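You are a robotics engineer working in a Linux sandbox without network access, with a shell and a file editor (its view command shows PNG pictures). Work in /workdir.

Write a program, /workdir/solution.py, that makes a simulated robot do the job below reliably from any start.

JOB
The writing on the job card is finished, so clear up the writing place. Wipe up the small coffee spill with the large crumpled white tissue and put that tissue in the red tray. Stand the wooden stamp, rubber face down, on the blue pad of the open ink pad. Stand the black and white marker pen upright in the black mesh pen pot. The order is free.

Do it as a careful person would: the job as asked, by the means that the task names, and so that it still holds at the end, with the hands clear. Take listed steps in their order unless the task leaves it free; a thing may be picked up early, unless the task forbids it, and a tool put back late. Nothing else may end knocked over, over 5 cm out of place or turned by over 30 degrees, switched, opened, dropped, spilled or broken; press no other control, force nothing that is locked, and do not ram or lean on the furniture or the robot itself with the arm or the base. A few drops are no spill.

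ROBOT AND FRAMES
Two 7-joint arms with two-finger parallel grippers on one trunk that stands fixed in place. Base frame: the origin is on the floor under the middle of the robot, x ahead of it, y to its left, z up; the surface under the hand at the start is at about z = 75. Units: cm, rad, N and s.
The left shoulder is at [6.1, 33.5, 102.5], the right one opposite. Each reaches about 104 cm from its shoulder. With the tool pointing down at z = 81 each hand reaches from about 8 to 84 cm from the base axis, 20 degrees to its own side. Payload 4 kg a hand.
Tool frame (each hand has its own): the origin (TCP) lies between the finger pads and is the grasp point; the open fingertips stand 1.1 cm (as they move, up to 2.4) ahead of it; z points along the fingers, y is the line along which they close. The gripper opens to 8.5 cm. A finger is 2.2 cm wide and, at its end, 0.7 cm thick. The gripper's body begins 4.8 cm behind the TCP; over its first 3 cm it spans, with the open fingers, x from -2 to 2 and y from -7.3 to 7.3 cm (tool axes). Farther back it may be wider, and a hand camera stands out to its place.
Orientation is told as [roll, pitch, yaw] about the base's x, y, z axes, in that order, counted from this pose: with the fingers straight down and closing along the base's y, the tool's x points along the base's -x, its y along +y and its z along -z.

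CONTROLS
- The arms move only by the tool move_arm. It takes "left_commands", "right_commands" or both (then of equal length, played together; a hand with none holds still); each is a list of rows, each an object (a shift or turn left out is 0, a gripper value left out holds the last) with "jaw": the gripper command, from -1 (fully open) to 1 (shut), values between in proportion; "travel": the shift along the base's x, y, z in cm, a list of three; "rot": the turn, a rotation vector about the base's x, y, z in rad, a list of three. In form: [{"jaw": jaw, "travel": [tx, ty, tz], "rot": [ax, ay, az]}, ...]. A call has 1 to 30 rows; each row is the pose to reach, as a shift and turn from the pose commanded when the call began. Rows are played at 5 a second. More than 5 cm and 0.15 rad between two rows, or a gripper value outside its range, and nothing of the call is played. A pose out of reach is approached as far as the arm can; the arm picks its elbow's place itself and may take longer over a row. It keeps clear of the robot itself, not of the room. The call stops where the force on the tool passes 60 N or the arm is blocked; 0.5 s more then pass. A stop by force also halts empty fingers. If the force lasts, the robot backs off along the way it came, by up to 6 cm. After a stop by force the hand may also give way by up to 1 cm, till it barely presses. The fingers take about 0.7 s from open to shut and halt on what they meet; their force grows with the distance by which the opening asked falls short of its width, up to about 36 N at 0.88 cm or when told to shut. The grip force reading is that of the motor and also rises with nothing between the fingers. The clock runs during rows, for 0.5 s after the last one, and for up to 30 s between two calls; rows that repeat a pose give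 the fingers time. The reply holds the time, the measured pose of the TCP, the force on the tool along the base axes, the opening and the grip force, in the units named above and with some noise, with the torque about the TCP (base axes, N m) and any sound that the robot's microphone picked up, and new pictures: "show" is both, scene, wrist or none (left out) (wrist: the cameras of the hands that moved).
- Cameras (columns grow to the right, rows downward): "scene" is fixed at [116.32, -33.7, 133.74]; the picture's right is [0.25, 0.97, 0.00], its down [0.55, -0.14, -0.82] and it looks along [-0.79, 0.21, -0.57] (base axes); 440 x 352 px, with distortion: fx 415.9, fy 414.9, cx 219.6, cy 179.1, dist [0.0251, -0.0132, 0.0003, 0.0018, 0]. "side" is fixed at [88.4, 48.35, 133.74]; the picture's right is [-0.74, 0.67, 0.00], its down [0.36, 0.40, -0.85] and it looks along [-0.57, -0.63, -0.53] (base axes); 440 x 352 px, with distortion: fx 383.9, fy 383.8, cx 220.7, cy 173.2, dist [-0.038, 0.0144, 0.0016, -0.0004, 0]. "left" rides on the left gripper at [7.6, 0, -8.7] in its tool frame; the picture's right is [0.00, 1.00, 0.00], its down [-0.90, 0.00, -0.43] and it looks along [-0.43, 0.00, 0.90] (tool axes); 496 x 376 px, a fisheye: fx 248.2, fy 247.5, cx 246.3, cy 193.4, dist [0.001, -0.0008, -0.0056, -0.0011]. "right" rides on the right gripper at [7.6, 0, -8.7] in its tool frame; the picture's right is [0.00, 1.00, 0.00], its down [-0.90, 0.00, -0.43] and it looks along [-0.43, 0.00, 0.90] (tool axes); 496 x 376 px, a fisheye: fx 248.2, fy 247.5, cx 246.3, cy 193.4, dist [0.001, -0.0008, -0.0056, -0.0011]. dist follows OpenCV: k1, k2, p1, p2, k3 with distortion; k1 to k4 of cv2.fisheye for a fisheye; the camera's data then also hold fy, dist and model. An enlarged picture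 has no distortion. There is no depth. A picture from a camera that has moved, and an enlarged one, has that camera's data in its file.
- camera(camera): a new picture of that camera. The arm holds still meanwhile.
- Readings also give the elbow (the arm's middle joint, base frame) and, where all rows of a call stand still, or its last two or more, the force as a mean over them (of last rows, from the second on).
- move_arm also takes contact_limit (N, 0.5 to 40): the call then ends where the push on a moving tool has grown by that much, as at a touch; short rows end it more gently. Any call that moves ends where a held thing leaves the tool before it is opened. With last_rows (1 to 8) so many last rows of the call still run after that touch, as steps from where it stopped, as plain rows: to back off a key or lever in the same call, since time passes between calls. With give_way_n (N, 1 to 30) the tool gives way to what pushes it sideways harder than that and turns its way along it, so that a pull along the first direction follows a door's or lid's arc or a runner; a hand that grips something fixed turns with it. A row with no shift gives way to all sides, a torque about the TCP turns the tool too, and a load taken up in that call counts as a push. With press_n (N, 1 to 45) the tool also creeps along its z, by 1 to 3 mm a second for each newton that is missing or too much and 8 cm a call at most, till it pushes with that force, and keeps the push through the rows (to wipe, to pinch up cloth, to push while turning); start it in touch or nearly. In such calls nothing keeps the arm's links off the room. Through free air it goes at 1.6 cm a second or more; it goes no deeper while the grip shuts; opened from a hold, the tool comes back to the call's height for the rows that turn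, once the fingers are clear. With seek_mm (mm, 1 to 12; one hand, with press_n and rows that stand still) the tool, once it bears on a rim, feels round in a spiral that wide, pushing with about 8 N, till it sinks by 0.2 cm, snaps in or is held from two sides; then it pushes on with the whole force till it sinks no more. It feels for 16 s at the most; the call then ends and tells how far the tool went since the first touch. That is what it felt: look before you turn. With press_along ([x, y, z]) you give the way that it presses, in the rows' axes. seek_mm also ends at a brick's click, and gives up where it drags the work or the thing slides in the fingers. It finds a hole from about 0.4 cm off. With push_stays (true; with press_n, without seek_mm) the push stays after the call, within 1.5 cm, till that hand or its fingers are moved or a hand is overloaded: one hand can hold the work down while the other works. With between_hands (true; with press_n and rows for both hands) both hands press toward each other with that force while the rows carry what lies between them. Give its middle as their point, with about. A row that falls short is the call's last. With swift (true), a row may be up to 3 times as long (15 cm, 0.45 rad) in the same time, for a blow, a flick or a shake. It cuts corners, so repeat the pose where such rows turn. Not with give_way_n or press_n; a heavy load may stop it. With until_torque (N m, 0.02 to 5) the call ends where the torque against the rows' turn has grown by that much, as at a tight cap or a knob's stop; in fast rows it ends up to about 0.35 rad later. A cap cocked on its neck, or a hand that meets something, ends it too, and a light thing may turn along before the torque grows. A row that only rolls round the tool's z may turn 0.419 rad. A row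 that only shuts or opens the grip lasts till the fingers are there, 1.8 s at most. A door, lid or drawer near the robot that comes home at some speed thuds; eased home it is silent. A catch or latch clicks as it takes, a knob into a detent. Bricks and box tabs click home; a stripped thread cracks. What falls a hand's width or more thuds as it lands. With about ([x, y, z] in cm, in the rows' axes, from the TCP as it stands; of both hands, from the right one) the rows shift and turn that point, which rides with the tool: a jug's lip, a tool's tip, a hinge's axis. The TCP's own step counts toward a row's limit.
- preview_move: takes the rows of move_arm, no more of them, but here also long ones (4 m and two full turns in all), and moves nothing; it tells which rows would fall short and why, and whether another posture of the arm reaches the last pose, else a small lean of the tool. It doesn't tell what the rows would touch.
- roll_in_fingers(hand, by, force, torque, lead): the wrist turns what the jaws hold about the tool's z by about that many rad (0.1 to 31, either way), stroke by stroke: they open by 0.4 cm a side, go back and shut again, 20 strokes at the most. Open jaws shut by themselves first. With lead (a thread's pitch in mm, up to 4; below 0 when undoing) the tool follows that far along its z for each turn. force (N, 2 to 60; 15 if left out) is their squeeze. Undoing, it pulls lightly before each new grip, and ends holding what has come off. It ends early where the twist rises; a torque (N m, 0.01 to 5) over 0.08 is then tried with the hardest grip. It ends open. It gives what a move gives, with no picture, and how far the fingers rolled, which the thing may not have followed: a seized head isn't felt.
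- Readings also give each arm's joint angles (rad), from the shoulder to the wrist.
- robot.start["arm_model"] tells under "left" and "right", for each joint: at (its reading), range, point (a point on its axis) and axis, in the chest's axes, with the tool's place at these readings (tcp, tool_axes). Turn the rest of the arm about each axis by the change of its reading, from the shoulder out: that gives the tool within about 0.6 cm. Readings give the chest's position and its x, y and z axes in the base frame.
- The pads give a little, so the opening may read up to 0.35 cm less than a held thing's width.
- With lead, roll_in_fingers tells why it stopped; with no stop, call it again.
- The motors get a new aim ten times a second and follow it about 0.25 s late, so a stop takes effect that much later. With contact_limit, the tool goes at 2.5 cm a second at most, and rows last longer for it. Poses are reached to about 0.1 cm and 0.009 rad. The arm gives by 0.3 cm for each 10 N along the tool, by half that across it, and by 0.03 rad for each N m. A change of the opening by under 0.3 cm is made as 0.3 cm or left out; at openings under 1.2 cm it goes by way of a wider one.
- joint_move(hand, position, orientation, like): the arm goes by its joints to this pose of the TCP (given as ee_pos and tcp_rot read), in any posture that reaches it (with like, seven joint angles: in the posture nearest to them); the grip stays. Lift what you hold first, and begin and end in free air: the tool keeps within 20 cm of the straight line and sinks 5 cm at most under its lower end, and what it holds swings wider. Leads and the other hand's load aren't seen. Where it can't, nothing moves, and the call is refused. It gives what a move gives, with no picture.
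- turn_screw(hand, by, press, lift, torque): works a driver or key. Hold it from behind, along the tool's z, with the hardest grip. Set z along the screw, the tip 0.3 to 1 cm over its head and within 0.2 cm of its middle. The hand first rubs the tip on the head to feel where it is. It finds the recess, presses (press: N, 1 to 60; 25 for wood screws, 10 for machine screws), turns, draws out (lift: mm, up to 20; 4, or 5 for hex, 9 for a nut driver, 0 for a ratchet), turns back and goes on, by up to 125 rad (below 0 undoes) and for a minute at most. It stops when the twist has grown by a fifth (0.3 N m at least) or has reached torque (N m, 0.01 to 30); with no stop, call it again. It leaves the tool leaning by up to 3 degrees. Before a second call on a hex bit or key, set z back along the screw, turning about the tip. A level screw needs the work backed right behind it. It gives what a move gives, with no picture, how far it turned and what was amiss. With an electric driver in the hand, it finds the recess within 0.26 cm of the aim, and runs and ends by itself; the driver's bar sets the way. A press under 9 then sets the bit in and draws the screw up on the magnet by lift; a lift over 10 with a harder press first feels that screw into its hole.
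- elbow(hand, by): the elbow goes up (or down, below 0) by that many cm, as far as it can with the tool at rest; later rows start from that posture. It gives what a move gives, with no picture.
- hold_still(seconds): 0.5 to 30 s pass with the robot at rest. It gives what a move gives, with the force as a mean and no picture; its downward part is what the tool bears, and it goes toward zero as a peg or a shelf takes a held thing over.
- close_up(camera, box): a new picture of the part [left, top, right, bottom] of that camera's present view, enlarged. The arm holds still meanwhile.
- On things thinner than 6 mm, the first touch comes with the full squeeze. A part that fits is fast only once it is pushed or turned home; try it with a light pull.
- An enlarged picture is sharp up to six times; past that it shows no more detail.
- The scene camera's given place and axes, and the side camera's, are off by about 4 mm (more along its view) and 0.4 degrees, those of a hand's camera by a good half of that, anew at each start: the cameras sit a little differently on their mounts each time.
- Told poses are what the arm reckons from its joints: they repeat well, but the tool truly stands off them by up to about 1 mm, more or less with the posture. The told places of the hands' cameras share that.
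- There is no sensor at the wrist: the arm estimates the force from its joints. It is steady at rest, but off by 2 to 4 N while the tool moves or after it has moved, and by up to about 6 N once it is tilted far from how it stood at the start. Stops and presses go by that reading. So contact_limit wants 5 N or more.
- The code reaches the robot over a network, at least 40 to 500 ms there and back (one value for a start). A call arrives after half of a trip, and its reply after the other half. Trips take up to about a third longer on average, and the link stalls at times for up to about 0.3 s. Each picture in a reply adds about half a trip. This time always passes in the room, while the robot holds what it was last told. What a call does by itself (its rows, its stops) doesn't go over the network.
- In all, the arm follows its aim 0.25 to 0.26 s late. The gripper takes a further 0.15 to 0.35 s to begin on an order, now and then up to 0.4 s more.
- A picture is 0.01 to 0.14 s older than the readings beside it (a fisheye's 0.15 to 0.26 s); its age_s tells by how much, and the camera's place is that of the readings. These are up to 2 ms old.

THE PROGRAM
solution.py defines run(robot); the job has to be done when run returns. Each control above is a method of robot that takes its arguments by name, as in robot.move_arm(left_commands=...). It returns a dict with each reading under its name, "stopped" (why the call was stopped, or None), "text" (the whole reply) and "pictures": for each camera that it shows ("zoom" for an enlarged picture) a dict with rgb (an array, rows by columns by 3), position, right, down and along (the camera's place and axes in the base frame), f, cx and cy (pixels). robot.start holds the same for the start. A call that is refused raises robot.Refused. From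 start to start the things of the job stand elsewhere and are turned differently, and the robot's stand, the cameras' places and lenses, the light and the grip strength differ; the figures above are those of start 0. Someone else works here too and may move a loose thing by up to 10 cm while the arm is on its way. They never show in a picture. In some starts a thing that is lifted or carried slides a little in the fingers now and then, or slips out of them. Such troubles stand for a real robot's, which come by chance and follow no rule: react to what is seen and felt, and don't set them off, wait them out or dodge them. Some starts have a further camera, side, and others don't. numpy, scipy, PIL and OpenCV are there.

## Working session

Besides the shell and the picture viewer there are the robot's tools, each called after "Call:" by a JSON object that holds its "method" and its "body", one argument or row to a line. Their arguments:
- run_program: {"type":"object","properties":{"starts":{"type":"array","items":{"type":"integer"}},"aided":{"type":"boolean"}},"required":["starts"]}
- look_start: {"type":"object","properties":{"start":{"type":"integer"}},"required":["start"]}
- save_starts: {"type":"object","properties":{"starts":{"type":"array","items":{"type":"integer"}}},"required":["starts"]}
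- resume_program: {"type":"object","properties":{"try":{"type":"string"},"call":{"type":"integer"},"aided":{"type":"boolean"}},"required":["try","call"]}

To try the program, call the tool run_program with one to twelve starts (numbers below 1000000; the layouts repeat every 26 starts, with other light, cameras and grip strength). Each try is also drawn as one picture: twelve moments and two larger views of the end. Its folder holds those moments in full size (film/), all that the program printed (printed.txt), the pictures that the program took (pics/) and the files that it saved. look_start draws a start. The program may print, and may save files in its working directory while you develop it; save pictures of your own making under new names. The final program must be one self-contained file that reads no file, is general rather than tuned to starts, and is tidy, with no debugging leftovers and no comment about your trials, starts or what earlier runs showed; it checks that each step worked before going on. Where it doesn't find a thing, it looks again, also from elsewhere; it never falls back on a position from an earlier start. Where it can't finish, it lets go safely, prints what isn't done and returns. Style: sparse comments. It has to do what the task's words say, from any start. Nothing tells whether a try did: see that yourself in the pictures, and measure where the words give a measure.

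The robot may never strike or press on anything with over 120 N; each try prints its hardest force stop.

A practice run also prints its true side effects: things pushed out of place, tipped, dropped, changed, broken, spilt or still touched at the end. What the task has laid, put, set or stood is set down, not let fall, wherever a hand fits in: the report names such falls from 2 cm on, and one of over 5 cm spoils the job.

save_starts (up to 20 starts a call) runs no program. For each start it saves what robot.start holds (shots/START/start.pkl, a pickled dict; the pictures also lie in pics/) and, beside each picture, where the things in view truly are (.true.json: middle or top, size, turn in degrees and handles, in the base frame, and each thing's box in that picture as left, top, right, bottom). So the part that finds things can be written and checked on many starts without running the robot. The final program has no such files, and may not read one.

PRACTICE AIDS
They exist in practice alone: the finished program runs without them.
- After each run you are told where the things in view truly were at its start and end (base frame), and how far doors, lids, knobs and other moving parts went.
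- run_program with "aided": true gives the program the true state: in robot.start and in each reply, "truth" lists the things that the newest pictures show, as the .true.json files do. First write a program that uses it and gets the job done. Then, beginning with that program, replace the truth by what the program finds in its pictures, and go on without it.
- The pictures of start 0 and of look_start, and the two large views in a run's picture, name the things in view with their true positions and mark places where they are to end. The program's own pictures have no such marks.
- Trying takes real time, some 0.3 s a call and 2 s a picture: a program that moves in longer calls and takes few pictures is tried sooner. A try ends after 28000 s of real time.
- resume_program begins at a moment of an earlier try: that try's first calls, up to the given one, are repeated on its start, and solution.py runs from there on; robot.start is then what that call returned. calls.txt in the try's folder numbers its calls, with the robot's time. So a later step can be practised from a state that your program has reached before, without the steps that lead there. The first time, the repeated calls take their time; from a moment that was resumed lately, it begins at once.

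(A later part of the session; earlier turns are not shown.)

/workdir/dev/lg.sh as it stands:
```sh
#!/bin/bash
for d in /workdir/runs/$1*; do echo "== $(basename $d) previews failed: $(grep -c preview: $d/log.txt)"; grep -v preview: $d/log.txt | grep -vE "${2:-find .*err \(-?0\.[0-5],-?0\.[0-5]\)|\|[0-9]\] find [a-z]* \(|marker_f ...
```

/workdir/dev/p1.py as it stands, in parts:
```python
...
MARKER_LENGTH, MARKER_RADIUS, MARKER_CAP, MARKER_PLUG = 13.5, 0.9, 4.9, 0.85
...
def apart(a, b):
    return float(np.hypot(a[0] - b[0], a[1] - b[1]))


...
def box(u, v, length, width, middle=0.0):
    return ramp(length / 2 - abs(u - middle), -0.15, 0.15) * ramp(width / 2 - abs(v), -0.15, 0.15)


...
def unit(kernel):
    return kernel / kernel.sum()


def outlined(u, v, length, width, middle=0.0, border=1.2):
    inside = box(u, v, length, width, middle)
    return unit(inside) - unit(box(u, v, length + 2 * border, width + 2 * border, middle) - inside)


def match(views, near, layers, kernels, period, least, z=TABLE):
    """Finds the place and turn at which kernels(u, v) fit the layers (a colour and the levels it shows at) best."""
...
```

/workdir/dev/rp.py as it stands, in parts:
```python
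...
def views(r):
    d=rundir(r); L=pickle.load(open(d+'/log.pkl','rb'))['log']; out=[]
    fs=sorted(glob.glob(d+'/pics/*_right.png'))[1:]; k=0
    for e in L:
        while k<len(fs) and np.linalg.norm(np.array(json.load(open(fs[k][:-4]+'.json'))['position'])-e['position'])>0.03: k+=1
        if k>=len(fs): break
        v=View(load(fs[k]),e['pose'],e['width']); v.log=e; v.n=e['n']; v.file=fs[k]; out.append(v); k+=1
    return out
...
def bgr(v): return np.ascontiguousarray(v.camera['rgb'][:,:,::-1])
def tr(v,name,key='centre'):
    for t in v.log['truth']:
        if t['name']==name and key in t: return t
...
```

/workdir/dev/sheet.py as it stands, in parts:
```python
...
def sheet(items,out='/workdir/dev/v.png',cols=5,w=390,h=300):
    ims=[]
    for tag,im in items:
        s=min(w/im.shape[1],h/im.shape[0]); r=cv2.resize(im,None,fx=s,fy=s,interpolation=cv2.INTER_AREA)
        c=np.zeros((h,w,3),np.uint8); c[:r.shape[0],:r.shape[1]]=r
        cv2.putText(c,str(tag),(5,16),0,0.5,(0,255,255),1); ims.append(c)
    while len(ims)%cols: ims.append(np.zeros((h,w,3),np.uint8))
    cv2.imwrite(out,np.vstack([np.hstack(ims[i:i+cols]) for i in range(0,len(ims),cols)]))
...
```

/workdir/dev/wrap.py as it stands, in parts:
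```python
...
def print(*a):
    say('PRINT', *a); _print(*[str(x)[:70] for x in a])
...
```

```bash
cd /workdir/dev && ./lg.sh 036_start78 'xxxx' 150 | cut -c1-220
```

```text
== 036_start78 previews failed: 0
[29|6] find pad (50.1,-18.8,76.4) y100 s0.92   err (-0.2,-0.3) 0d
[29|6] find pot (49.2,-41.2,75.4) y0 s0.36   
[29|6] find tray (64.1,-39.8,75.4) y2 s0.82   
[29|6] find card (50.0,10.7,75.0) y86 s0.86   
[29|6] find stamp (37.5,11.1,81.4) y73 s0.84   err (0.0,-0.4) -3d
[29|6] find marker (49.7,10.7,75.9) y90 s0.76   err (-0.3,-0.3) 0d
[29|6] find tissue (60.3,2.6,76.4) y172 s0.88  (10.1,2.4) err (0.2,-0.5)
[29|6] find spill (67.9,-10.3,75.0) y0 s0.99   
[29|6] CHECK marker_first False {'centre': [50.0, 11.0, 75.9], 'tilt': 0, 'yaw': 90.0}
[29|7] plan 0.2 (38,11,82)(-30,0) (50,-19,83)(-3,0)
[34|8] find stamp (37.3,11.3,81.4) y79 s0.86   err (-0.2,-0.2) 3d
[36|9] find stamp (37.3,11.4,81.4) y76 s0.87   err (-0.2,-0.1) 0d
[42|12] grip 0 -> 3.17 at (37.36,11.41,81.53)
[44|14] plan 0.2 (50,-19,83)(-6,0)
[44|15] INJECT drop stamp [39.61, 7.82, 90.45] 0.0 [([37.3, 10.0, 78.9], 0, 60.0)]
[44|15] PRINT Setback: the held thing left the tool
[55|18] find pad (50.2,-18.7,76.4) y100 s0.94   err (-0.1,-0.2) 0d
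[55|18] find stamp None 
[55|18] CHECK stamp_is_on_pad False {'centre': [37.3, 10.0, 78.9], 'tilt': 0, 'yaw': 60.0}
[58|19] find stamp (37.1,9.9,81.4) y60 s0.85   err (-0.2,-0.1) 0d
[58|20] plan 0.3 (37,10,82)(-45,0) (50,-19,83)(-5,0)
[61|21] find stamp (37.2,9.9,81.4) y60 s0.87   err (-0.1,-0.1) 0d
[63|22] find stamp (37.2,9.9,81.4) y60 s0.87   err (-0.1,-0.1) 0d
[69|25] grip 0 -> 3.17 at (37.18,9.92,81.51)
[71|27] plan 0.3 (50,-19,83)(-5,0)
[75|28] held stamp w 3.17 foot (56.2,-19.3,80.2) tilt 0 T [56.2, -19.2, 84.3] tilt 1 foot [80.4, 88.3]
[75|28] find pad (50.2,-18.7,76.4) y100 s0.95   err (-0.1,-0.2) 0d
[84|32] grip 7.0 -> 6.96 at (50.18,-18.67,82.86)
[88|34] find pad (50.3,-18.7,76.4) y100 s0.93   err (-0.0,-0.2) 0d
[88|34] find stamp (50.2,-18.8,82.8) y101 s0.86   err (0.0,-0.2) -0d
[88|34] CHECK stamp_is_on_pad True {'centre': [50.2, -18.6, 80.3], 'tilt': 0, 'yaw': 101.0}
[88|35] plan 10.5 (50,8,78)(-90,45) (49,-41,85)(-90,-45)
[92|36] find marker (49.7,10.9,75.9) y90 s0.81   err (-0.3,-0.1) 0d
[94|37] find marker (49.7,10.9,75.9) y90 s0.78   err (-0.3,-0.1) 0d
[101|40] grip 0 -> 1.68 at (49.77,8.03,77.67)
[102|42] plan 0.9 (49,-41,85)(-90,-45)
[102|43] INJECT drop marker [49.41, -22.68, 98.68] 0.0 [([51.4, -36.2, 75.9], 144, 142.0)]
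[102|43] PRINT Setback: the held thing left the tool
[115|45] find pot (49.2,-41.2,75.4) y0 s0.50   err (-0.2,-0.2)
[115|45] CHECK marker_is_in_pot False {'centre': [51.4, -36.2, 75.9], 'tilt': 144, 'yaw': 142.0}
[118|46] find marker (51.5,-36.1,75.9) y144 s0.73   err (0.1,0.1) 2d
[118|47] plan 12.3 (49,-34,78)(-216,35) (49,-42,85)(-270,-55)
[124|48] find marker (51.7,-36.1,75.9) y143 s0.86   err (0.3,0.1) 1d
[127|49] find marker (51.8,-36.2,75.9) y143 s0.86   err (0.4,-0.0) 1d
[133|52] grip 0 -> 1.95 at (49.08,-34.26,77.79)
[135|54] plan 1.6 (49,-42,85)(-270,-55)
[142|55] held_marker 56 free 9.5 -> 9.2 s2.72 False
[142|55] held marker w 1.95 foot (49.2,-44.2,87.6) tilt 1 T [49.0, -44.1, 94.3] tilt 89 foot [87.5, 101.1]
[142|55] find pot (49.6,-41.8,75.4) y0 s0.47   err (0.2,-0.2)
[151|58] grip 3.05 -> 3.04 at (49.61,-42.55,85.18)
[156|60] find pot (49.8,-41.6,75.4) y0 s0.51   err (0.4,-0.0)
[156|60] CHECK marker_is_in_pot False {'centre': [49.3, -40.6, 82.1], 'tilt': 90, 'yaw': -50.0}
[168|63] find marker (80.0,-41.4,75.9) y132 s0.61   err (30.7,-0.8) 2d
[168|64] plan 54.7 (78,-39,78)(-228,45) (50,-42,86)(-270,-45)
[178|66] find marker None 
[181|67] find marker None 
[190|69] find marker None 
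[194|70] find marker (80.0,-41.4,75.9) y132 s0.61   err (30.7,-0.8) 2d
[194|71] plan 54.7 (78,-39,78)(-228,45) (50,-42,86)(-270,-45)
[204|73] find marker None 
[207|74] find marker None 
[216|76] find marker None 
[220|77] find marker (80.0,-41.4,75.9) y132 s0.61   err (30.7,-0.8) 2d
[220|78] plan 54.7 (78,-39,78)(-228,45) (50,-42,86)(-270,-45)
[230|80] find marker None 
[233|81] find marker None 
[242|83] find marker None 
[246|84] find marker (80.0,-41.4,75.9) y132 s0.61   err (30.7,-0.8) 2d
[246|85] plan 54.7 (78,-39,78)(-228,45) (50,-42,86)(-270,-45)
[256|87] find marker None 
[259|88] find marker None 
[269|90] find marker None 
[272|91] find marker (80.0,-41.4,75.9) y132 s0.61   err (30.7,-0.8) 2d
[272|92] plan 54.7 (78,-39,78)(-228,45) (50,-42,86)(-270,-45)
[281|94] find marker None 
[285|95] find marker None 
[294|97] find marker None 
[298|98] find marker (80.2,-41.6,75.9) y133 s0.61   err (30.9,-1.0) 3d
[298|98] PRINT Setback: the marker could not be pinned down
[300|100] plan 54.0 (78,-39,78)(-227,45) (50,-42,86)(-270,-45)
[308|102] find marker None 
[312|103] find marker None 
[322|105] find marker None 
[325|106] find marker (80.2,-41.6,75.9) y132 s0.61   err (30.9,-1.0) 2d
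[325|107] plan 57.1 (78,-39,78)(-228,45) (50,-42,86)(-270,-45)
[334|109] find marker None 
[338|110] find marker None 
[347|112] find marker None 
[351|113] find marker (80.0,-41.6,75.9) y132 s0.61   err (30.7,-1.0) 2d
[351|114] plan 54.6 (78,-39,78)(-228,45) (50,-42,86)(-270,-45)
[360|116] find marker None 
[363|117] find marker None 
[373|119] find marker None 
[377|120] find marker (80.0,-41.4,75.9) y132 s0.62   err (30.7,-0.8) 2d
[377|121] plan 54.7 (78,-39,78)(-228,45) (50,-42,86)(-270,-45)
[386|123] find marker None 
[389|124] find marker None 
[399|126] find marker None 
[402|127] find marker (80.0,-41.4,75.9) y132 s0.62   err (30.7,-0.8) 2d
[402|128] plan 54.7 (78,-39,78)(-228,45) (50,-42,86)(-270,-45)
[412|130] find marker None 
[415|131] find marker None 
[425|133] find marker None 
[428|134] find marker (80.0,-41.4,75.9) y132 s0.62   err (30.7,-0.8) 2d
[428|134] PRINT Setback: the marker could not be pinned down
[430|136] plan 54.7 (78,-39,78)(-228,45) (50,-42,86)(-270,-45)
[439|138] find marker None 
[442|139] find marker None 
[452|141] find marker None 
[455|142] find marker (80.0,-41.4,75.9) y132 s0.61   err (30.7,-0.8) 2d
[455|143] plan 54.7 (78,-39,78)(-228,45) (50,-42,86)(-270,-45)
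[465|145] find marker None 
[468|146] find marker None 
[478|148] find marker None 
[482|149] find marker (80.0,-41.4,75.9) y132 s0.61   err (30.7,-0.8) 2d
[482|150] plan 54.7 (78,-39,78)(-228,45) (50,-42,86)(-270,-45)
[491|152] find marker None 
[494|153] find marker None 
[504|155] find marker None 
[508|156] find marker (80.0,-41.4,75.9) y132 s0.62   err (30.7,-0.8) 2d
[508|157] plan 54.7 (78,-39,78)(-228,45) (50,-42,86)(-270,-45)
[516|159] find marker None 
[520|160] find marker None 
[526|162] Traceback (most recent call last):
  File "solution.py", line 1395, in run
    _run(Proxy(robot))
    ~~~~^^^^^^^^^^^^^^
  File "solution.py", line 1263, in run
    undone = Job(robot).run()
  File "solution.py", line 1255, in run
    done = [self.attempt(work, is_done) for _, work, is_done in tasks]
            ~~~~~~~~~~~~^^^^^^^^^^^^^^^
  File "solution.py", line 1221, in attempt
    work()
    ~~~~^^
  File "solution.py", line 1125, in place_marker
    self.take("marker", marker_holds, "pot", 4.2)
    ~~~~~~~~~^^^^^^^^^^^^^^^^^^^^^^^^^^^^^^^^^^^^
  File "solution.py", line 983, in take
    self.search(name)
    ~~~~~~~~~~~^^^^^^
  File "solution.py", line 868, in search
    views.append(self.past_load(self.travel(station)))
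                                ~~~~~~~~~~~^^^^^^^^^
  File "solution.py", line 928, in travel
    view = self.arm.move(*way, goal, stride=3.0 if self.hold else 4.5, width=width, look=True)
  File "solution.py", line 671, in move
    self.must_play(path + path[-1:] * 2 * look, width, **({"show": "wrist"} if look else {}))
    ~~~~~~~~~~~~~~^^^^^^^^^^^^^^^^^^^^^^^^^^^^^^^^^^^^^^^^^^^^^^^^^^^^^^^^^^^^^^^^^^^^^^^^^^^
  File "solution.py", line 664, in must_play
```

```bash
cd /workdir/dev && for s in 71 79 81 82 83; do ./lg.sh 036_start$s 'find [a-z]* \(.*err \(-?0\.[0-5],-?0\.[0-5]\)|\|6\] find|marker_first False|plan [0-9]\.|find marker None' 48 | cut -c1-150; done
```

```text
== 036_start71 previews failed: 0
[43|12] grip 0 -> 3.17 at (34.40,7.93,81.53)
[44|15] INJECT drop stamp [35.34, -7.05, 96.63] 0.0 [([30.7, -12.4, 77.3], 107, -126.0)]
[44|15] PRINT Setback: the held thing left the tool
[56|17] find stamp (29.6,-14.1,76.6) y56 s0.77 end  err (-1.1,-1.7) 2d
[56|17] CHECK stamp_is_on_pad False {'centre': [30.7, -12.4, 77.3], 'tilt': 107, 'yaw': -126.0}
[68|21] grip 0 -> 3.17 at (29.70,-14.08,77.65)
[73|22]   TRUTH moved stamp (30.8,-12.4,77.3) -> (31.4,-15.2,80.1) tilt 104 tcp [29.71, -14.06, 80.58]
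[79|25]   TRUTH moved stamp (31.3,-15.1,77.7) -> (33.3,-12.8,76.6) tilt 89 tcp [29.7, -14.11, 77.66]
[79|25] grip 7.0 -> 7.0 at (29.70,-14.11,77.66)
[83|27] find stamp (30.9,-12.6,76.6) y-7 s0.69 side  err (-2.4,0.3) -89d
[98|31] grip 0 -> 3.17 at (30.88,-12.67,77.61)
[104|32]   TRUTH moved stamp (33.3,-13.0,76.6) -> (28.7,-13.6,79.5) tilt 89 tcp [30.9, -12.67, 80.58]
[110|35]   TRUTH moved stamp (28.7,-13.6,76.9) -> (11.5,-15.5,6.5) tilt 97 tcp [30.91, -12.64, 77.59]
[110|35] grip 7.0 -> 7.0 at (30.91,-12.64,77.59)
[114|37] find stamp None 
[124|39] find stamp None 
[127|40] find stamp None 
[130|41] find stamp None 
[134|42] find stamp None 
[137|43] find stamp None 
[142|44] find stamp None 
[142|44] PRINT Setback: the stamp is not to be seen
[151|47] find stamp None 
[154|48] find stamp None 
[157|49] find stamp None 
[161|50] find stamp None 
[164|51] find stamp None 
[169|52] find stamp None 
[169|52] PRINT Setback: the stamp is not to be seen
[178|55] find stamp None 
[181|56] find stamp None 
[184|57] find stamp None 
[188|58] find stamp None 
[191|59] find stamp None 
[196|60] find stamp None 
[196|60] PRINT Setback: the stamp is not to be seen
[204|63] find stamp None 
[208|64] find stamp None 
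[211|65] find stamp None 
[214|66] find stamp None 
[218|67] find stamp None 
[222|68] find stamp None 
[222|68] PRINT Setback: the stamp is not to be seen
[231|71] find stamp None 
[234|72] find stamp None 
[238|73] find stamp None 
[241|74] find stamp None 
[245|75] find stamp None 
== 036_start79 previews failed: 0
[42|12] grip 0 -> 3.13 at (31.39,-12.54,81.48)
[43|15] INJECT drop stamp [31.36, -12.58, 87.08] 0.0 [([31.9, -7.1, 76.6], 89, 176.0)]
[43|15] PRINT Setback: the held thing left the tool
[52|18] find stamp None 
[52|18] CHECK stamp_is_on_pad False {'centre': [31.9, -7.1, 76.6], 'tilt': 89, 'yaw': 176.0}
[55|19] find stamp (32.1,-5.5,76.6) y266 s0.78 side  err (0.2,1.6) -90d
[65|23] grip 0 -> 3.16 at (32.12,-5.49,77.65)
[68|24]   TRUTH moved stamp (32.0,-7.1,76.6) -> (33.5,-6.3,79.5) tilt 89 tcp [32.19, -5.43, 80.54]
[73|27] grip 7.0 -> 7.0 at (32.11,-5.49,77.61)
[77|29] find stamp (31.8,-5.6,76.6) y326 s0.80 side  err (-1.7,0.7) -89d
[84|31] find stamp (31.8,-4.8,76.6) y325 s0.79 side  err (-1.7,1.5) 90d
[86|32] find stamp (31.8,-4.7,76.6) y325 s0.79 side  err (-1.7,1.6) 90d
[92|35] grip 0 -> 3.09 at (31.12,-4.40,77.57)
[102|39] held stamp w 3.2 foot (43.9,-21.9,80.9) tilt 0 T [43.9, -24.9, 87.9] tilt 113 foot [84.8, 91.0]
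[109|42] grip 7.0 -> 7.04 at (43.71,-21.32,79.50)
[114|44] find stamp (43.6,-22.8,78.0) y270 s0.72 side  err (-0.4,2.5) -89d
[114|44] CHECK stamp_is_on_pad False {'centre': [44.0, -25.3, 77.4], 'tilt': 75, 'yaw': -1.0}
[122|48] grip 0 -> 3.16 at (43.55,-22.83,79.01)
[126|49]   TRUTH moved stamp (43.7,-25.3,77.4) -> (41.0,-23.1,79.7) tilt 70 tcp [43.53, -22.81, 82.01]
[132|52] grip 7.0 -> 6.97 at (43.58,-22.85,79.42)
[135|54] find stamp (42.8,-22.4,78.0) y191 s0.79 side  err (1.9,0.7) -89d
[142|56] find stamp (43.2,-23.0,78.0) y191 s0.79 side  err (2.3,0.1) -89d
[143|57] find stamp (43.2,-23.0,78.0) y191 s0.79 side  err (2.3,0.1) -89d
[149|60] grip 0 -> 3.13 at (43.87,-22.92,79.03)
[158|64] held stamp w 3.09 foot (43.7,-21.9,81.2) tilt 0 T [43.9, -21.8, 85.0] tilt 12 foot [80.5, 89.5]
[165|68] grip 7.0 -> 7.07 at (43.32,-20.94,83.76)
[170|70] CHECK stamp_is_on_pad True {'centre': [44.5, -22.3, 80.3], 'tilt': 0, 'yaw': -172.0}
[181|76] grip 0 -> 1.67 at (44.54,8.08,77.63)
[182|79] INJECT drop marker [43.81, -3.82, 98.57] 0.0 [([42.6, -11.1, 76.7], 35, 78.0)]
[182|79] PRINT Setback: the held thing left the tool
[194|81] CHECK marker_is_in_pot False {'centre': [42.6, -11.1, 76.7], 'tilt': 35, 'yaw': 78.0}
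[197|83] plan 35.1 (41,-15,78)(-103,25) (38,-37,86)(-75,-65)
[205|86] find marker (42.0,-11.8,75.9) y77 s0.65   err (-0.6,-0.7) -1d
[205|87] plan 36.0 (41,-15,78)(-103,25) (38,-37,86)(-75,-65)
[212|90] find marker (42.0,-11.9,75.9) y77 s0.66   err (-0.6,-0.8) -1d
[212|91] plan 36.7 (41,-15,78)(-103,25) (38,-37,86)(-75,-65)
[220|94] find marker (42.0,-11.9,75.9) y77 s0.66   err (-0.6,-0.8) -1d
[220|95] plan 36.7 (41,-15,78)(-103,25) (38,-37,86)(-75,-65)
[225|97] find marker (42.0,-11.8,75.9) y77 s0.63   err (-0.6,-0.7) -1d
[225|98] plan 36.7 (41,-15,78)(-103,25) (38,-37,86)(-75,-65)
[233|101] find marker (42.0,-11.8,75.9) y77 s0.66   err (-0.6,-0.7) -1d
[233|101] PRINT Setback: the marker could not be pinned down
[234|103] plan 36.4 (41,-15,78)(-103,25) (38,-37,86)(-75,-65)
[241|106] find marker (42.0,-11.9,75.9) y77 s0.66   err (-0.6,-0.8) -1d
[241|107] plan 37.1 (41,-15,78)(-103,25) (38,-37,86)(-75,-65)
[249|110] find marker (42.0,-11.9,75.9) y77 s0.66   err (-0.6,-0.8) -1d
[249|111] plan 37.1 (41,-15,78)(-103,25) (38,-37,86)(-75,-65)
[257|114] find marker (42.0,-11.9,75.9) y78 s0.66   err (-0.6,-0.8) 0d
== 036_start81 previews failed: 0
[40|12] grip 0 -> 3.12 at (38.33,-7.72,81.50)
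[41|15] INJECT drop stamp [37.77, -25.36, 92.55] 0.0 [([-16.0, -24.1, 1.6], 89, 69.0)]
[41|15] PRINT Setback: the held thing left the tool
[52|18] find stamp None 
[52|18] CHECK stamp_is_on_pad False {'centre': [-16.0, -24.1, 1.6], 'tilt': 89, 'yaw': 69.0}
[53|19] find stamp None 
[59|21] find stamp None 
[62|22] find stamp None 
[65|23] find stamp None 
[68|24] find stamp None 
[71|25] find stamp None 
[75|26] find stamp None 
[75|26] PRINT Setback: the stamp is not to be seen
[83|29] find stamp None 
[86|30] find stamp None 
[89|31] find stamp None 
[92|32] find stamp None 
[95|33] find stamp None 
[99|34] find stamp None 
[99|34] PRINT Setback: the stamp is not to be seen
[107|37] find stamp None 
[110|38] find stamp None 
[113|39] find stamp None 
[116|40] find stamp None 
[119|41] find stamp None 
[124|42] find stamp None 
[124|42] PRINT Setback: the stamp is not to be seen
[132|45] find stamp None 
[134|46] find stamp None 
[137|47] find stamp None 
[140|48] find stamp None 
[144|49] find stamp None 
[148|50] find stamp None 
[148|50] PRINT Setback: the stamp is not to be seen
[156|53] find stamp None 
[159|54] find stamp None 
[161|55] find stamp None 
[165|56] find stamp None 
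[168|57] find stamp None 
[172|58] find stamp None 
[172|58] PRINT Setback: the stamp is not to be seen
[180|61] find stamp None 
[183|62] find stamp None 
[186|63] find stamp None 
[189|64] find stamp None 
[192|65] find stamp None 
[196|66] find stamp None 
[196|66] PRINT Setback: the stamp is not to be seen
== 036_start82 previews failed: 6
[28|12] grip 0 -> 3.12 at (30.10,4.73,81.61)
[29|15] INJECT drop stamp [43.8, -11.04, 98.72] 0.0 [([38.8, -27.6, 77.3], 107, 96.0)]
[29|15] PRINT Setback: the held thing left the tool
[40|17] find stamp (38.9,-25.1,76.6) y275 s0.79 end  err (0.1,2.5) -1d
[40|17] CHECK stamp_is_on_pad False {'centre': [38.8, -27.6, 77.3], 'tilt': 107, 'yaw': 96.0}
[40|18] plan 33.8 (39,-25,78)(-265,35) (45,-13,83)(-92,-72)
[48|20] find stamp (38.3,-25.6,76.6) y275 s0.80 end  err (-0.5,2.0) -1d
[50|21] find stamp (38.5,-25.6,76.6) y274 s0.78 end  err (-0.3,2.0) -2d
[56|24] grip 0 -> 3.16 at (38.43,-25.07,77.70)
[68|28] PRINT Setback: the arm fell short of its aim
[87|33]   stop: stopped in row 11 (right hand): the held thing left the tool; the commanded pose [38.86, -27.09, 98.01] [-0.9, 0.9
[97|36] PRINT Setback: the stamp is not in the fingers
[102|39] find stamp None 
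[102|39] CHECK stamp_is_on_pad False {'centre': [26.5, -27.6, 1.6], 'tilt': 89, 'yaw': -70.0}
[104|40] find stamp None 
[111|42] find stamp None 
[114|43] find stamp None 
[116|44] find stamp None 
[120|45] find stamp None 
[123|46] find stamp None 
[128|47] find stamp None 
[128|47] PRINT Setback: the stamp is not to be seen
[138|51] find stamp None 
[141|52] find stamp None 
[144|53] find stamp None 
[148|54] find stamp None 
[152|55] find stamp None 
[152|55] PRINT Setback: the stamp is not to be seen
[162|59] find stamp None 
[165|60] find stamp None 
[169|61] find stamp None 
[172|62] find stamp None 
[176|63] find stamp None 
[176|63] PRINT Setback: the stamp is not to be seen
[190|70] grip 0 -> 1.68 at (45.17,13.28,77.69)
[192|73] INJECT drop marker [45.8, -22.21, 96.96] 0.0 [([44.7, -14.1, 77.4], 179, -85.0)]
[192|73] PRINT Setback: the held thing left the tool
[205|75] CHECK marker_is_in_pot False {'centre': [44.7, -14.1, 77.4], 'tilt': 179, 'yaw': -85.0}
[206|78] plan 25.6 (45,-10,78)(-266,25) (47,-27,86)(-120,-65)
[215|80] find marker (44.3,-13.5,75.9) y275 s0.66   err (-0.4,0.6) 0d
[220|83] PRINT Setback: the hand met something on its way to the marker
[223|87] plan 25.1 (44,-10,78)(-265,25) (47,-27,86)(-120,-65)
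[226|89] find marker (44.3,-13.5,75.9) y275 s0.65   err (-0.4,0.6) 0d
[232|92] PRINT Setback: the hand met something on its way to the marker
[234|96] plan 25.1 (44,-10,78)(-265,25) (47,-27,86)(-120,-65)
[238|98] find marker (44.3,-13.5,75.9) y276 s0.64   err (-0.4,0.6) 1d
[243|101] PRINT Setback: the hand met something on its way to the marker
[246|105] plan 24.5 (44,-10,78)(-264,25) (47,-27,86)(-120,-65)
== 036_start83 previews failed: 0
[31|12] grip 0 -> 3.16 at (25.01,15.27,81.48)
[32|15] INJECT drop stamp [43.65, -12.51, 90.54] 0.0 [([43.7, -12.4, 78.9], 0, 76.0)]
[32|15] PRINT Setback: the held thing left the tool
[46|18] CHECK stamp_is_on_pad False {'centre': [43.7, -12.4, 78.9], 'tilt': 0, 'yaw': 76.0}
[58|24] grip 0 -> 3.16 at (43.55,-12.42,81.55)
[62|27] held stamp w 3.16 foot (42.8,-16.0,80.2) tilt 0 T [42.9, -16.0, 84.3] tilt 1 foot [80.4, 88.2]
[71|31] grip 7.0 -> 6.94 at (37.44,-12.72,82.90)
[75|33] CHECK stamp_is_on_pad True {'centre': [37.6, -12.8, 80.3], 'tilt': 0, 'yaw': 76.0}
[89|39] grip 0 -> 1.68 at (39.67,13.12,77.64)
[90|42] INJECT drop marker [46.25, -9.7, 98.59] 0.0 [([46.5, -17.3, 75.9], 0, 92.0)]
[90|42] PRINT Setback: the held thing left the tool
[104|44] CHECK marker_is_in_pot False {'centre': [46.5, -17.3, 75.9], 'tilt': 0, 'yaw': 92.0}
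[119|51] PRINT Setback: the hand met something on its way to the marker
[131|59] PRINT Setback: the hand met something on its way to the marker
[144|67] PRINT Setback: the hand met something on its way to the marker
[156|75] PRINT Setback: the hand met something on its way to the marker
[168|83] PRINT Setback: the hand met something on its way to the marker
[181|91] PRINT Setback: the hand met something on its way to the marker
[187|94] CHECK stamp_is_on_pad True {'centre': [37.6, -12.8, 80.3], 'tilt': 0, 'yaw': 76.0}
[188|95] PRINT Not done: the marker is not in the pen pot; the spill is not wiped up
```

```bash
cd /workdir/runs && for d in $(ls -d 0[0-3]*); do if [ -f $d/log.txt ] && ! grep -q INJECT $d/log.txt; then n=$(grep -cE "left the tool|not in the fingers" $d/log.txt); if [ $n -gt 0 ]; then echo "$d $(grep -E 'left the tool|not in the fingers' $d/log.txt | head -2 | cut -c1-150 | tr '\n' ' ')"; fi; fi; done; ls -d 0[0-3]* | wc -l
```

```text
012_start24 [77|30]   stop: stopped in row 4 (right hand): the held thing left the tool; the commanded pose  [40.13, 0.85, 89.9] [-2.7, 1.8, 1.4] 0.0 [77|30] PRINT Setback: stopped in row 4 (right hand): the held thing left the tool; the commanded pose is now the measured one 
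025_start52 [74|28]   stop: stopped in row 3 (right hand): the held thing left the tool; the commanded pose  [49.56, 5.95, 80.65] [1.2, 0.3, -3.0] 0.0 [74|28] PRINT Setback: stopped in row 3 (right hand): the held thing left the tool; the commanded pose is now the measured one 
025_start57 [89|34] PRINT Setback: the marker is not in the fingers 
025_start58 [72|30]   stop: stopped in row 3 (right hand): the held thing left the tool; the commanded pose  [39.96, 6.21, 80.68] [2.2, 0.0, -0.7] 0.0 [72|30] PRINT Setback: stopped in row 3 (right hand): the held thing left the tool; the commanded pose is now the measured one 
025_start62 [44|15]   stop: stopped in row 6 (right hand): the held thing left the tool; the commanded pose  [44.75, 6.19, 97.39] [-1.9, 0.6, 0.5] 0.0 [44|15] PRINT Setback: stopped in row 6 (right hand): the held thing left the tool; the commanded pose is now the measured one 
87
```

```bash
cd /workdir/dev && cat > z1.py <<'E'
from rp import *
ims=[]
for r,ns in (('36_78',(60,63)),('36_79',(85,86)),('36_83',(48,49)),('36_82',(79,80))):
    vs=views(r)
    for v in vs:
        if v.n in ns: ims.append(bgr(v)); print(r,v.n,v.pose.round(2))
sheet(ims,3)
E
cat sheet.py; python3 z1.py
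```

```text
import pickle,cv2,numpy as np,sys
def sheet(items,out='/workdir/dev/v.png',cols=5,w=390,h=300):
    ims=[]
    for tag,im in items:
        s=min(w/im.shape[1],h/im.shape[0]); r=cv2.resize(im,None,fx=s,fy=s,interpolation=cv2.INTER_AREA)
        c=np.zeros((h,w,3),np.uint8); c[:r.shape[0],:r.shape[1]]=r
        cv2.putText(c,str(tag),(5,16),0,0.5,(0,255,255),1); ims.append(c)
    while len(ims)%cols: ims.append(np.zeros((h,w,3),np.uint8))
    cv2.imwrite(out,np.vstack([np.hstack(ims[i:i+cols]) for i in range(0,len(ims),cols)]))
if __name__=='__main__':
    P=pickle.load(open(sys.argv[1],'rb'))
    sheet([(t,np.ascontiguousarray(p['rgb'][:,:,::-1])) for t,p in P])
36_78 60 [ 49.53 -41.91 101.01  -4.71  -0.  ]
36_78 63 [ 55.94 -14.01 111.99   0.    -0.  ]
36_79 85 [ 41.25 -14.89  82.4   -1.79   0.44]
36_79 86 [ 41.5  -13.46 101.99  -1.83  -0.  ]
36_83 48 [ 46.1  -20.04  82.15  -1.57   0.79]
36_82 79 [ 44.59 -10.43  88.84  -4.64   0.44]
36_82 80 [ 43.95 -10.39  82.36  -4.63   0.44]Traceback (most recent call last):
  File "/workdir/dev/z1.py", line 7, in <module>
    sheet(ims,3)
    ~~~~~^^^^^^^
  File "/workdir/dev/sheet.py", line 4, in sheet
    for tag,im in items:
        ^^^^^^
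ValueError: too many values to unpack (expected 2)
```

```bash
cd /workdir/dev && sed -i 's/ims.append(bgr(v))/ims.append((f"{r} {v.n}",bgr(v)))/; s/sheet(ims,3)/sheet(ims,cols=3,w=496,h=376)/' z1.py && python3 z1.py >/dev/null; cd ../runs; for d in 025_start62 025_start52 025_start58 012_start24; do echo == $d; grep -B3 -A8 "left the tool" $d/log.txt | head -13| cut -c1-150; done
```

```text
== 025_start62
[35|9] find marker (44.8,11.2,75.9) y90 s0.83   err (-0.2,0.2) 0d
[41|12] grip 0 -> 1.68 at (44.80,6.17,77.67)
[42|14] plan 0.9 (43,-51,87)(-90,-45)
[44|15]   stop: stopped in row 6 (right hand): the held thing left the tool; the commanded pose  [44.75, 6.19, 97.39] [-1.9, 0.6, 0.5] 0.0
[44|15] PRINT Setback: stopped in row 6 (right hand): the held thing left the tool; the commanded pose is now the measured one
[47|17] grip 5.0 -> 4.99 at (44.78,6.19,97.42)
[51|19] find marker (49.2,3.6,75.9) y250 s0.71   err (-0.2,0.1) -1d
[51|20] plan 9.1 (48,-1,78)(-110,25) (44,-51,87)(-105,-65)
[54|21] find marker (49.6,3.6,75.9) y250 s0.78   err (0.2,0.1) -1d
[55|22] find marker (49.5,3.7,75.9) y250 s0.76   err (0.1,0.2) -1d
[61|25] grip 0 -> 2.0 at (48.01,-0.45,77.85)
[62|27] plan 0.2 (44,-51,87)(-105,-65)
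[63|28]   stop: stopped in row 4 (right hand): the held thing left the tool; the commanded pose  [47.99, -0.55, 91.44] [0.1, -1.0, -0.6] 0.0
== 025_start52
[65|23] find marker (49.5,11.2,75.9) y90 s0.77   err (-0.5,0.2) 0d
[67|24] find marker (49.6,11.1,75.9) y90 s0.76   err (-0.4,0.1) 0d
[73|27] grip 0 -> 1.67 at (49.59,6.02,77.65)
[74|28]   stop: stopped in row 3 (right hand): the held thing left the tool; the commanded pose  [49.56, 5.95, 80.65] [1.2, 0.3, -3.0] 0.0
[74|28] PRINT Setback: stopped in row 3 (right hand): the held thing left the tool; the commanded pose is now the measured one
[78|30] grip 5.0 -> 4.96 at (49.56,5.95,80.64)
[82|32] find marker (49.2,11.0,75.9) y90 s0.75   err (-0.5,0.2) 0d
[82|33] plan 1.2 (49,6,78)(-90,45) (49,-39,87)(-90,-45)
[86|34] find marker (49.3,10.9,75.9) y90 s0.80   err (-0.4,0.1) 0d
[88|35] find marker (49.3,10.9,75.9) y90 s0.78   err (-0.4,0.1) 0d
[94|38] grip 0 -> 1.67 at (49.30,5.81,77.67)
[96|39]   stop: stopped in row 3 (right hand): the held thing left the tool; the commanded pose  [49.32, 5.74, 80.65] [1.0, -0.9, -3.2] 0.0
[96|39] PRINT Setback: stopped in row 3 (right hand): the held thing left the tool; the commanded pose is now the measured one
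== 025_start58
[63|25] find marker (40.1,11.3,75.9) y90 s0.77   err (0.1,0.3) 0d
[65|26] find marker (40.0,11.3,75.9) y90 s0.80   err (0.0,0.3) 0d
[71|29] grip 0 -> 1.68 at (39.99,6.20,77.70)
[72|30]   stop: stopped in row 3 (right hand): the held thing left the tool; the commanded pose  [39.96, 6.21, 80.68] [2.2, 0.0, -0.7] 0.0
[72|30] PRINT Setback: stopped in row 3 (right hand): the held thing left the tool; the commanded pose is now the measured one
[76|32] grip 5.0 -> 4.96 at (39.94,6.21,80.66)
[80|34] find marker (40.1,10.8,75.9) y90 s0.72   err (0.0,0.2) 1d
[80|35] plan 2.9 (40,6,78)(-90,45) (28,-43,87)(-120,-45)
[83|36] find marker (40.2,10.9,75.9) y90 s0.80   err (0.1,0.3) 1d
[85|37] find marker (40.1,10.9,75.9) y88 s0.80   err (-0.0,0.3) -0d
[91|40] grip 0 -> 1.68 at (39.97,5.85,77.69)
[92|42] plan 1.1 (28,-43,87)(-120,-45)
[99|43] held marker w 1.68 foot (29.5,-40.7,87.6) tilt 2 T [29.5, -40.9, 94.3] tilt 90 foot [87.6, 101.1]
== 012_start24
[69|24] find marker (40.1,5.7,75.9) y90 s0.79   err (0.1,-0.3) 0d
[74|27] grip 0 -> 1.68 at (40.15,0.94,77.76)
[76|29] plan 0.6 (26,-27,87)(-90,-55)
[77|30]   stop: stopped in row 4 (right hand): the held thing left the tool; the commanded pose  [40.13, 0.85, 89.9] [-2.7, 1.8, 1.4] 0.0
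[77|30] PRINT Setback: stopped in row 4 (right hand): the held thing left the tool; the commanded pose is now the measured one
[81|32] grip 5.0 -> 4.97 at (40.14,0.85,89.88)
[85|34] find marker (40.0,4.6,75.9) y88 s0.76   err (0.1,-0.1) 0d
[85|35] plan 14.3 (40,0,78)(-92,25) (26,-27,87)(-90,-65)
[88|36] find marker (39.9,4.5,75.9) y88 s0.80   err (-0.0,-0.2) 0d
[90|37] find marker (39.9,4.3,75.9) y88 s0.77   err (0.0,-0.4) 0d
[96|40] grip 0 -> 1.72 at (39.82,-0.14,77.88)
[97|42] plan 0.2 (26,-27,87)(-90,-65)
[104|43] held marker w 1.68 foot (25.9,-32.1,87.1) tilt 1 T [26.0, -32.3, 93.6] tilt 89 foot [86.9, 100.4]
```

View /workdir/dev/v.png

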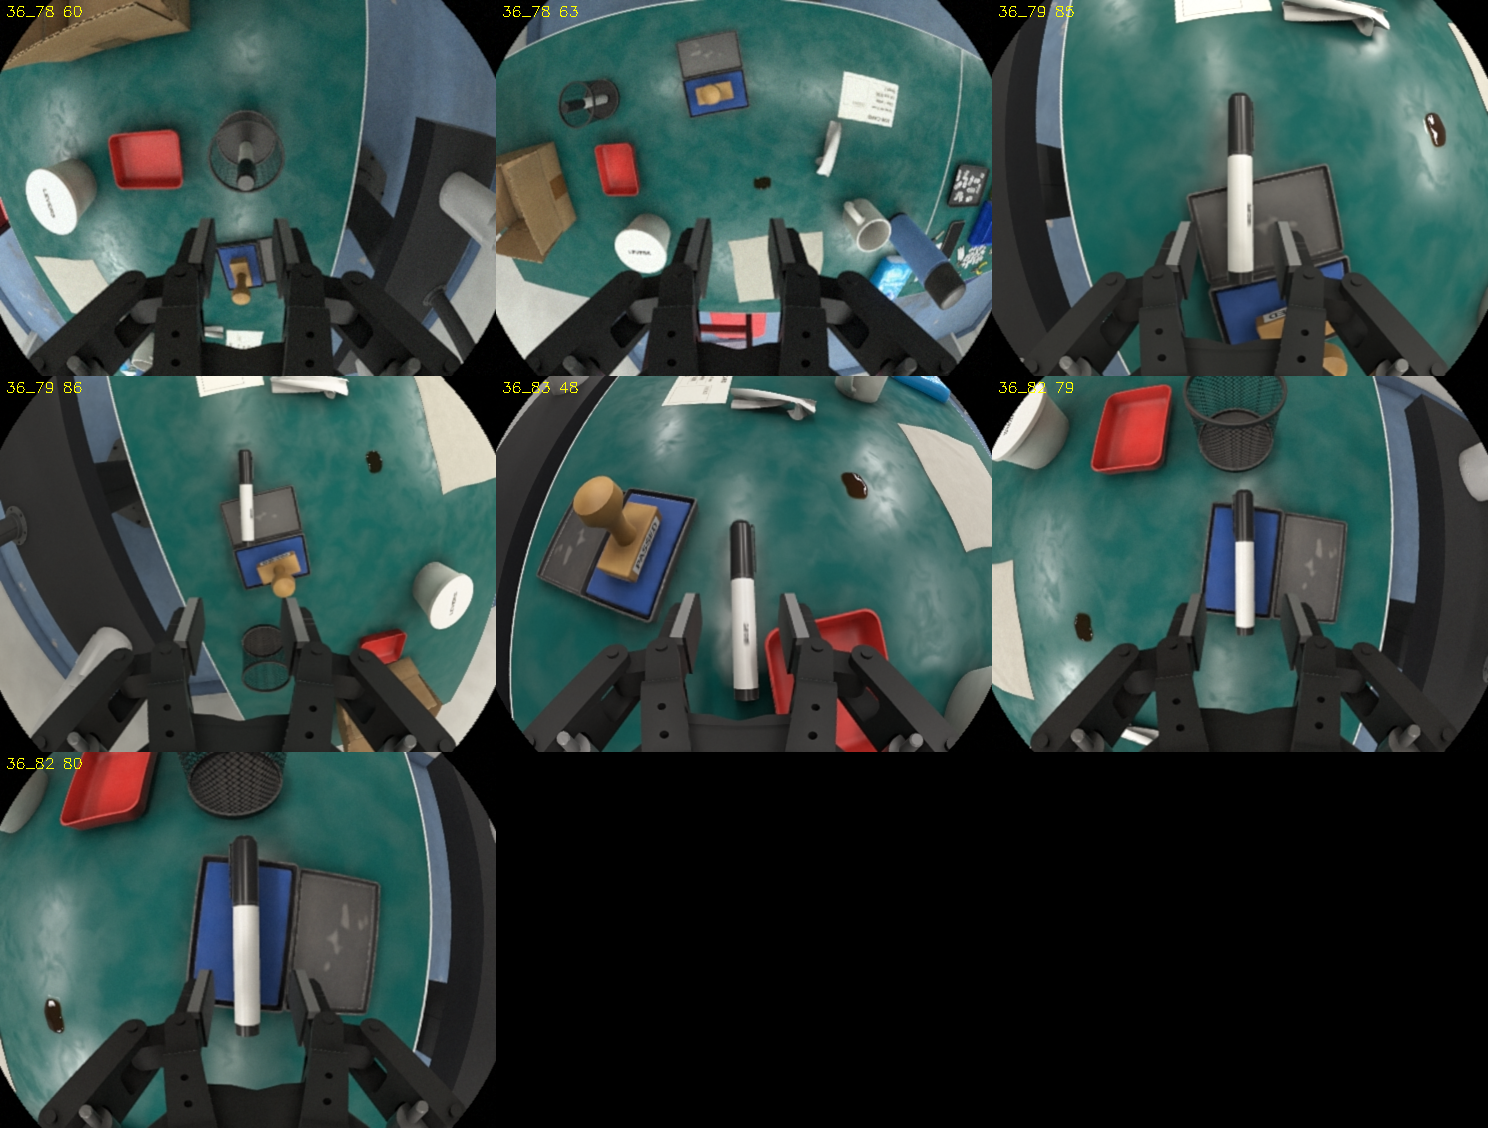

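```bash
cd /workdir/dev && grep -n -A12 "INJECT drop marker" ../runs/036_start71/log.txt | cut -c1-150; grep -A14 "INJECT drop marker" ../runs/036_start81/log.txt | cut -c1-150; cat ed.py; grep -l "TRUTH moved" ../runs/*/log.txt | while read f; do grep -q INJECT $f || (echo $f; grep "TRUTH moved" $f | head -2 | cut -c1-120); done 2>/dev/null | tail -40
```

```text
79:[294|94] INJECT drop marker [44.79, 7.24, 98.57] 0.0 [([45.0, 9.2, 75.9], 18, 90.0)]
80-[294|94] PRINT Setback: the held thing left the tool
81-[306|96] find pot (43.8,-41.8,75.4) y0 s0.55   err (0.1,0.0)
82-[306|96] CHECK marker_is_in_pot False {'centre': [45.0, 9.2, 75.9], 'tilt': 18, 'yaw': 90.0}
83-[310|97] find marker (44.8,8.9,75.9) y90 s0.95   err (-0.2,-0.3) 0d
84-[310|98] plan 0.9 (45,6,78)(-90,45) (44,-41,85)(-90,-45)
85-[314|99] find marker (45.0,9.4,75.9) y90 s0.99   err (0.0,0.2) 0d
86-[316|100] find marker (45.0,9.3,75.9) y90 s1.00   err (-0.0,0.1) 0d
87-[323|103] grip 0 -> 1.68 at (44.93,6.45,77.69)
88-[324|105] plan 0.9 (44,-41,85)(-90,-45)
89-[330|106] held_marker 41 free 8.7 -> 8.6 s2.67 True
90-[330|106] held marker w 1.68 foot (43.8,-39.7,87.4) tilt 4 T [44.0, -39.0, 94.2] tilt 89 foot [87.4, 100.9]
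91-[330|106] find pot (43.8,-41.9,75.4) y0 s0.60   err (0.1,-0.1)
[212|76] INJECT drop marker [46.67, -16.02, 98.89] 0.0 [([44.2, -22.4, 76.7], 125, 67.0)]
[212|76] PRINT Setback: the held thing left the tool
[223|78] find pot (43.4,-44.7,75.4) y0 s0.56   err (0.2,-0.2)
[223|78] CHECK marker_is_in_pot False {'centre': [44.2, -22.4, 76.7], 'tilt': 125, 'yaw': 67.0}
[226|79] find marker None 
[233|81] find marker (80.0,-40.5,75.9) y133 s0.61   err (35.8,-18.1) 66d
[233|82] plan 49.2 (77,-38,78)(-227,45) (44,-45,86)(-255,-45)
[242|84] find marker None 
[245|85] find marker None 
[255|87] find marker None 
[258|88] find marker (80.2,-40.7,75.9) y132 s0.61   err (36.0,-18.3) 64d
[258|89] plan 55.4 (78,-38,78)(-228,45) (44,-45,86)(-255,-45)
[267|91] find marker None 
[270|92] find marker None 
[279|94] find marker None 
def sub(f,a,b):
    s=open(f).read(); assert s.count(a)==1,(f,a,s.count(a)); open(f,'w').write(s.replace(a,b))
def cut(f,a,b,new):
    s=open(f).read(); i=s.index(a); j=s.index(b,i); open(f,'w').write(s[:i]+new+s[j:])
../runs/023_start9/log.txt
[205|72]   TRUTH moved tray (78.5,-20.9,76.4) -> (77.6,-18.3,76.7) tilt 4 tcp [75.39, -22.76, 78.63]
[210|75]   TRUTH moved tray (77.5,-18.8,78.7) -> (76.8,-9.1,84.6) tilt 18 tcp [75.55, -13.38, 87.68]
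../runs/025_start55/log.txt
[167|66]   TRUTH moved tissue (57.6,-34.9,80.7) -> (57.6,-41.9,82.7) tilt None tcp [59.54, -41.21, 85.7]
../runs/025_start64/log.txt
[208|73]   TRUTH moved tissue (62.0,-25.9,81.0) -> (68.2,-28.9,83.0) tilt None tcp [66.86, -27.1, 85.64]
[215|75]   TRUTH moved tissue (68.2,-28.8,76.0) -> (66.0,-29.5,75.8) tilt None tcp [66.87, -27.15, 78.21]
```

```bash
cd /workdir/dev && cp p1.py p1_v36.py && cp p2.py p2_v36.py && cp p3.py p3_v36.py && cat > z2.py <<'E'
from rp import *
def fm(views,near,floor):
    barrel = MARKER_LENGTH - MARKER_CAP - MARKER_PLUG
    def kernels(u, v):
        cap = outlined(u, v, MARKER_CAP, 2 * MARKER_RADIUS, (MARKER_LENGTH - MARKER_CAP) / 2, 0.8)
        plug = outlined(u, v, MARKER_PLUG, 1.6, (MARKER_PLUG - MARKER_LENGTH) / 2, 0.6)
        white, edged, beside = (box(u, v, barrel, width, (MARKER_PLUG - MARKER_CAP) / 2) for width in (1.5, 2.2, 3.8))
        return [0.5 * cap + 0.2 * plug, 0.3 * unit(white), 0.2 * (unit(beside - edged) - unit(white))]
    level = floor + MARKER_RADIUS
    return match(views, near, [("dark", level + 0.2), ("pale", level + 0.4), ("table", level)], kernels, 2 * np.pi, 0.0, level)
for r,ns in (('36_79',(82,84,85,86)),('36_81',(79,)),('36_82',(76,77,79,80)),('36_83',(45,47,48)),('36_78',(36,37,46,48,49))):
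    for v in views(r):
        if v.n in ns:
            t=tr(v,'marker pen'); 
            if not t: continue
            c=np.array(t['centre'])
            print(r,v.n,round(v.pose[2]),c,*[(lambda m:f'| {m.score:.2f} e{apart(m.at,c):.1f}')(fm([v],c,f)) for f in (75,75.8,76.4)])
E
python3 z2.py
```

```text
36_79 82 102 [ 42.6 -11.1  76.7] | 0.61 e0.5 | 0.60 e0.5 | 0.60 e0.4
36_79 84 89 [ 42.6 -11.1  76.7] | 0.59 e0.7 | 0.63 e0.6 | 0.64 e0.5
36_79 85 82 [ 42.6 -11.1  76.7] | 0.58 e0.8 | 0.65 e0.6 | 0.65 e0.6
36_79 86 102 [ 42.6 -11.1  76.7] | 0.65 e1.0 | 0.69 e0.8 | 0.72 e0.6
36_81 79 102 [ 44.2 -22.4  76.7] | 0.51 e0.8 | 0.54 e0.4 | 0.55 e0.3
36_82 76 102 [ 44.7 -14.1  77.4] | 0.68 e0.4 | 0.71 e0.2 | 0.73 e0.1
36_82 79 89 [ 44.7 -14.1  77.4] | 0.66 e0.5 | 0.70 e0.5 | 0.73 e0.5
36_82 80 82 [ 44.7 -14.1  77.4] | 0.65 e0.8 | 0.73 e0.5 | 0.78 e0.5
36_83 45 102 [ 46.5 -17.3  75.9] | 0.70 e0.4 | 0.69 e0.4 | 0.69 e0.5
36_83 47 89 [ 46.5 -17.3  75.9] | 0.69 e0.4 | 0.73 e0.4 | 0.72 e0.4
36_83 48 82 [ 46.5 -17.3  75.9] | 0.72 e0.3 | 0.77 e0.4 | 0.75 e0.4
36_78 36 89 [50.  11.  75.9] | 0.80 e0.2 | 0.82 e0.2 | 0.80 e0.2
36_78 37 82 [50.  11.  75.9] | 0.79 e0.3 | 0.81 e0.3 | 0.77 e0.2
36_78 46 102 [ 51.4 -36.2  75.9] | 0.73 e0.1 | 0.74 e0.5 | 0.72 e0.9
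36_78 48 89 [ 51.4 -36.2  75.9] | 0.86 e0.4 | 0.87 e0.3 | 0.85 e0.2
36_78 49 82 [ 51.4 -36.2  75.9] | 0.86 e0.4 | 0.88 e0.3 | 0.83 e0.4
```

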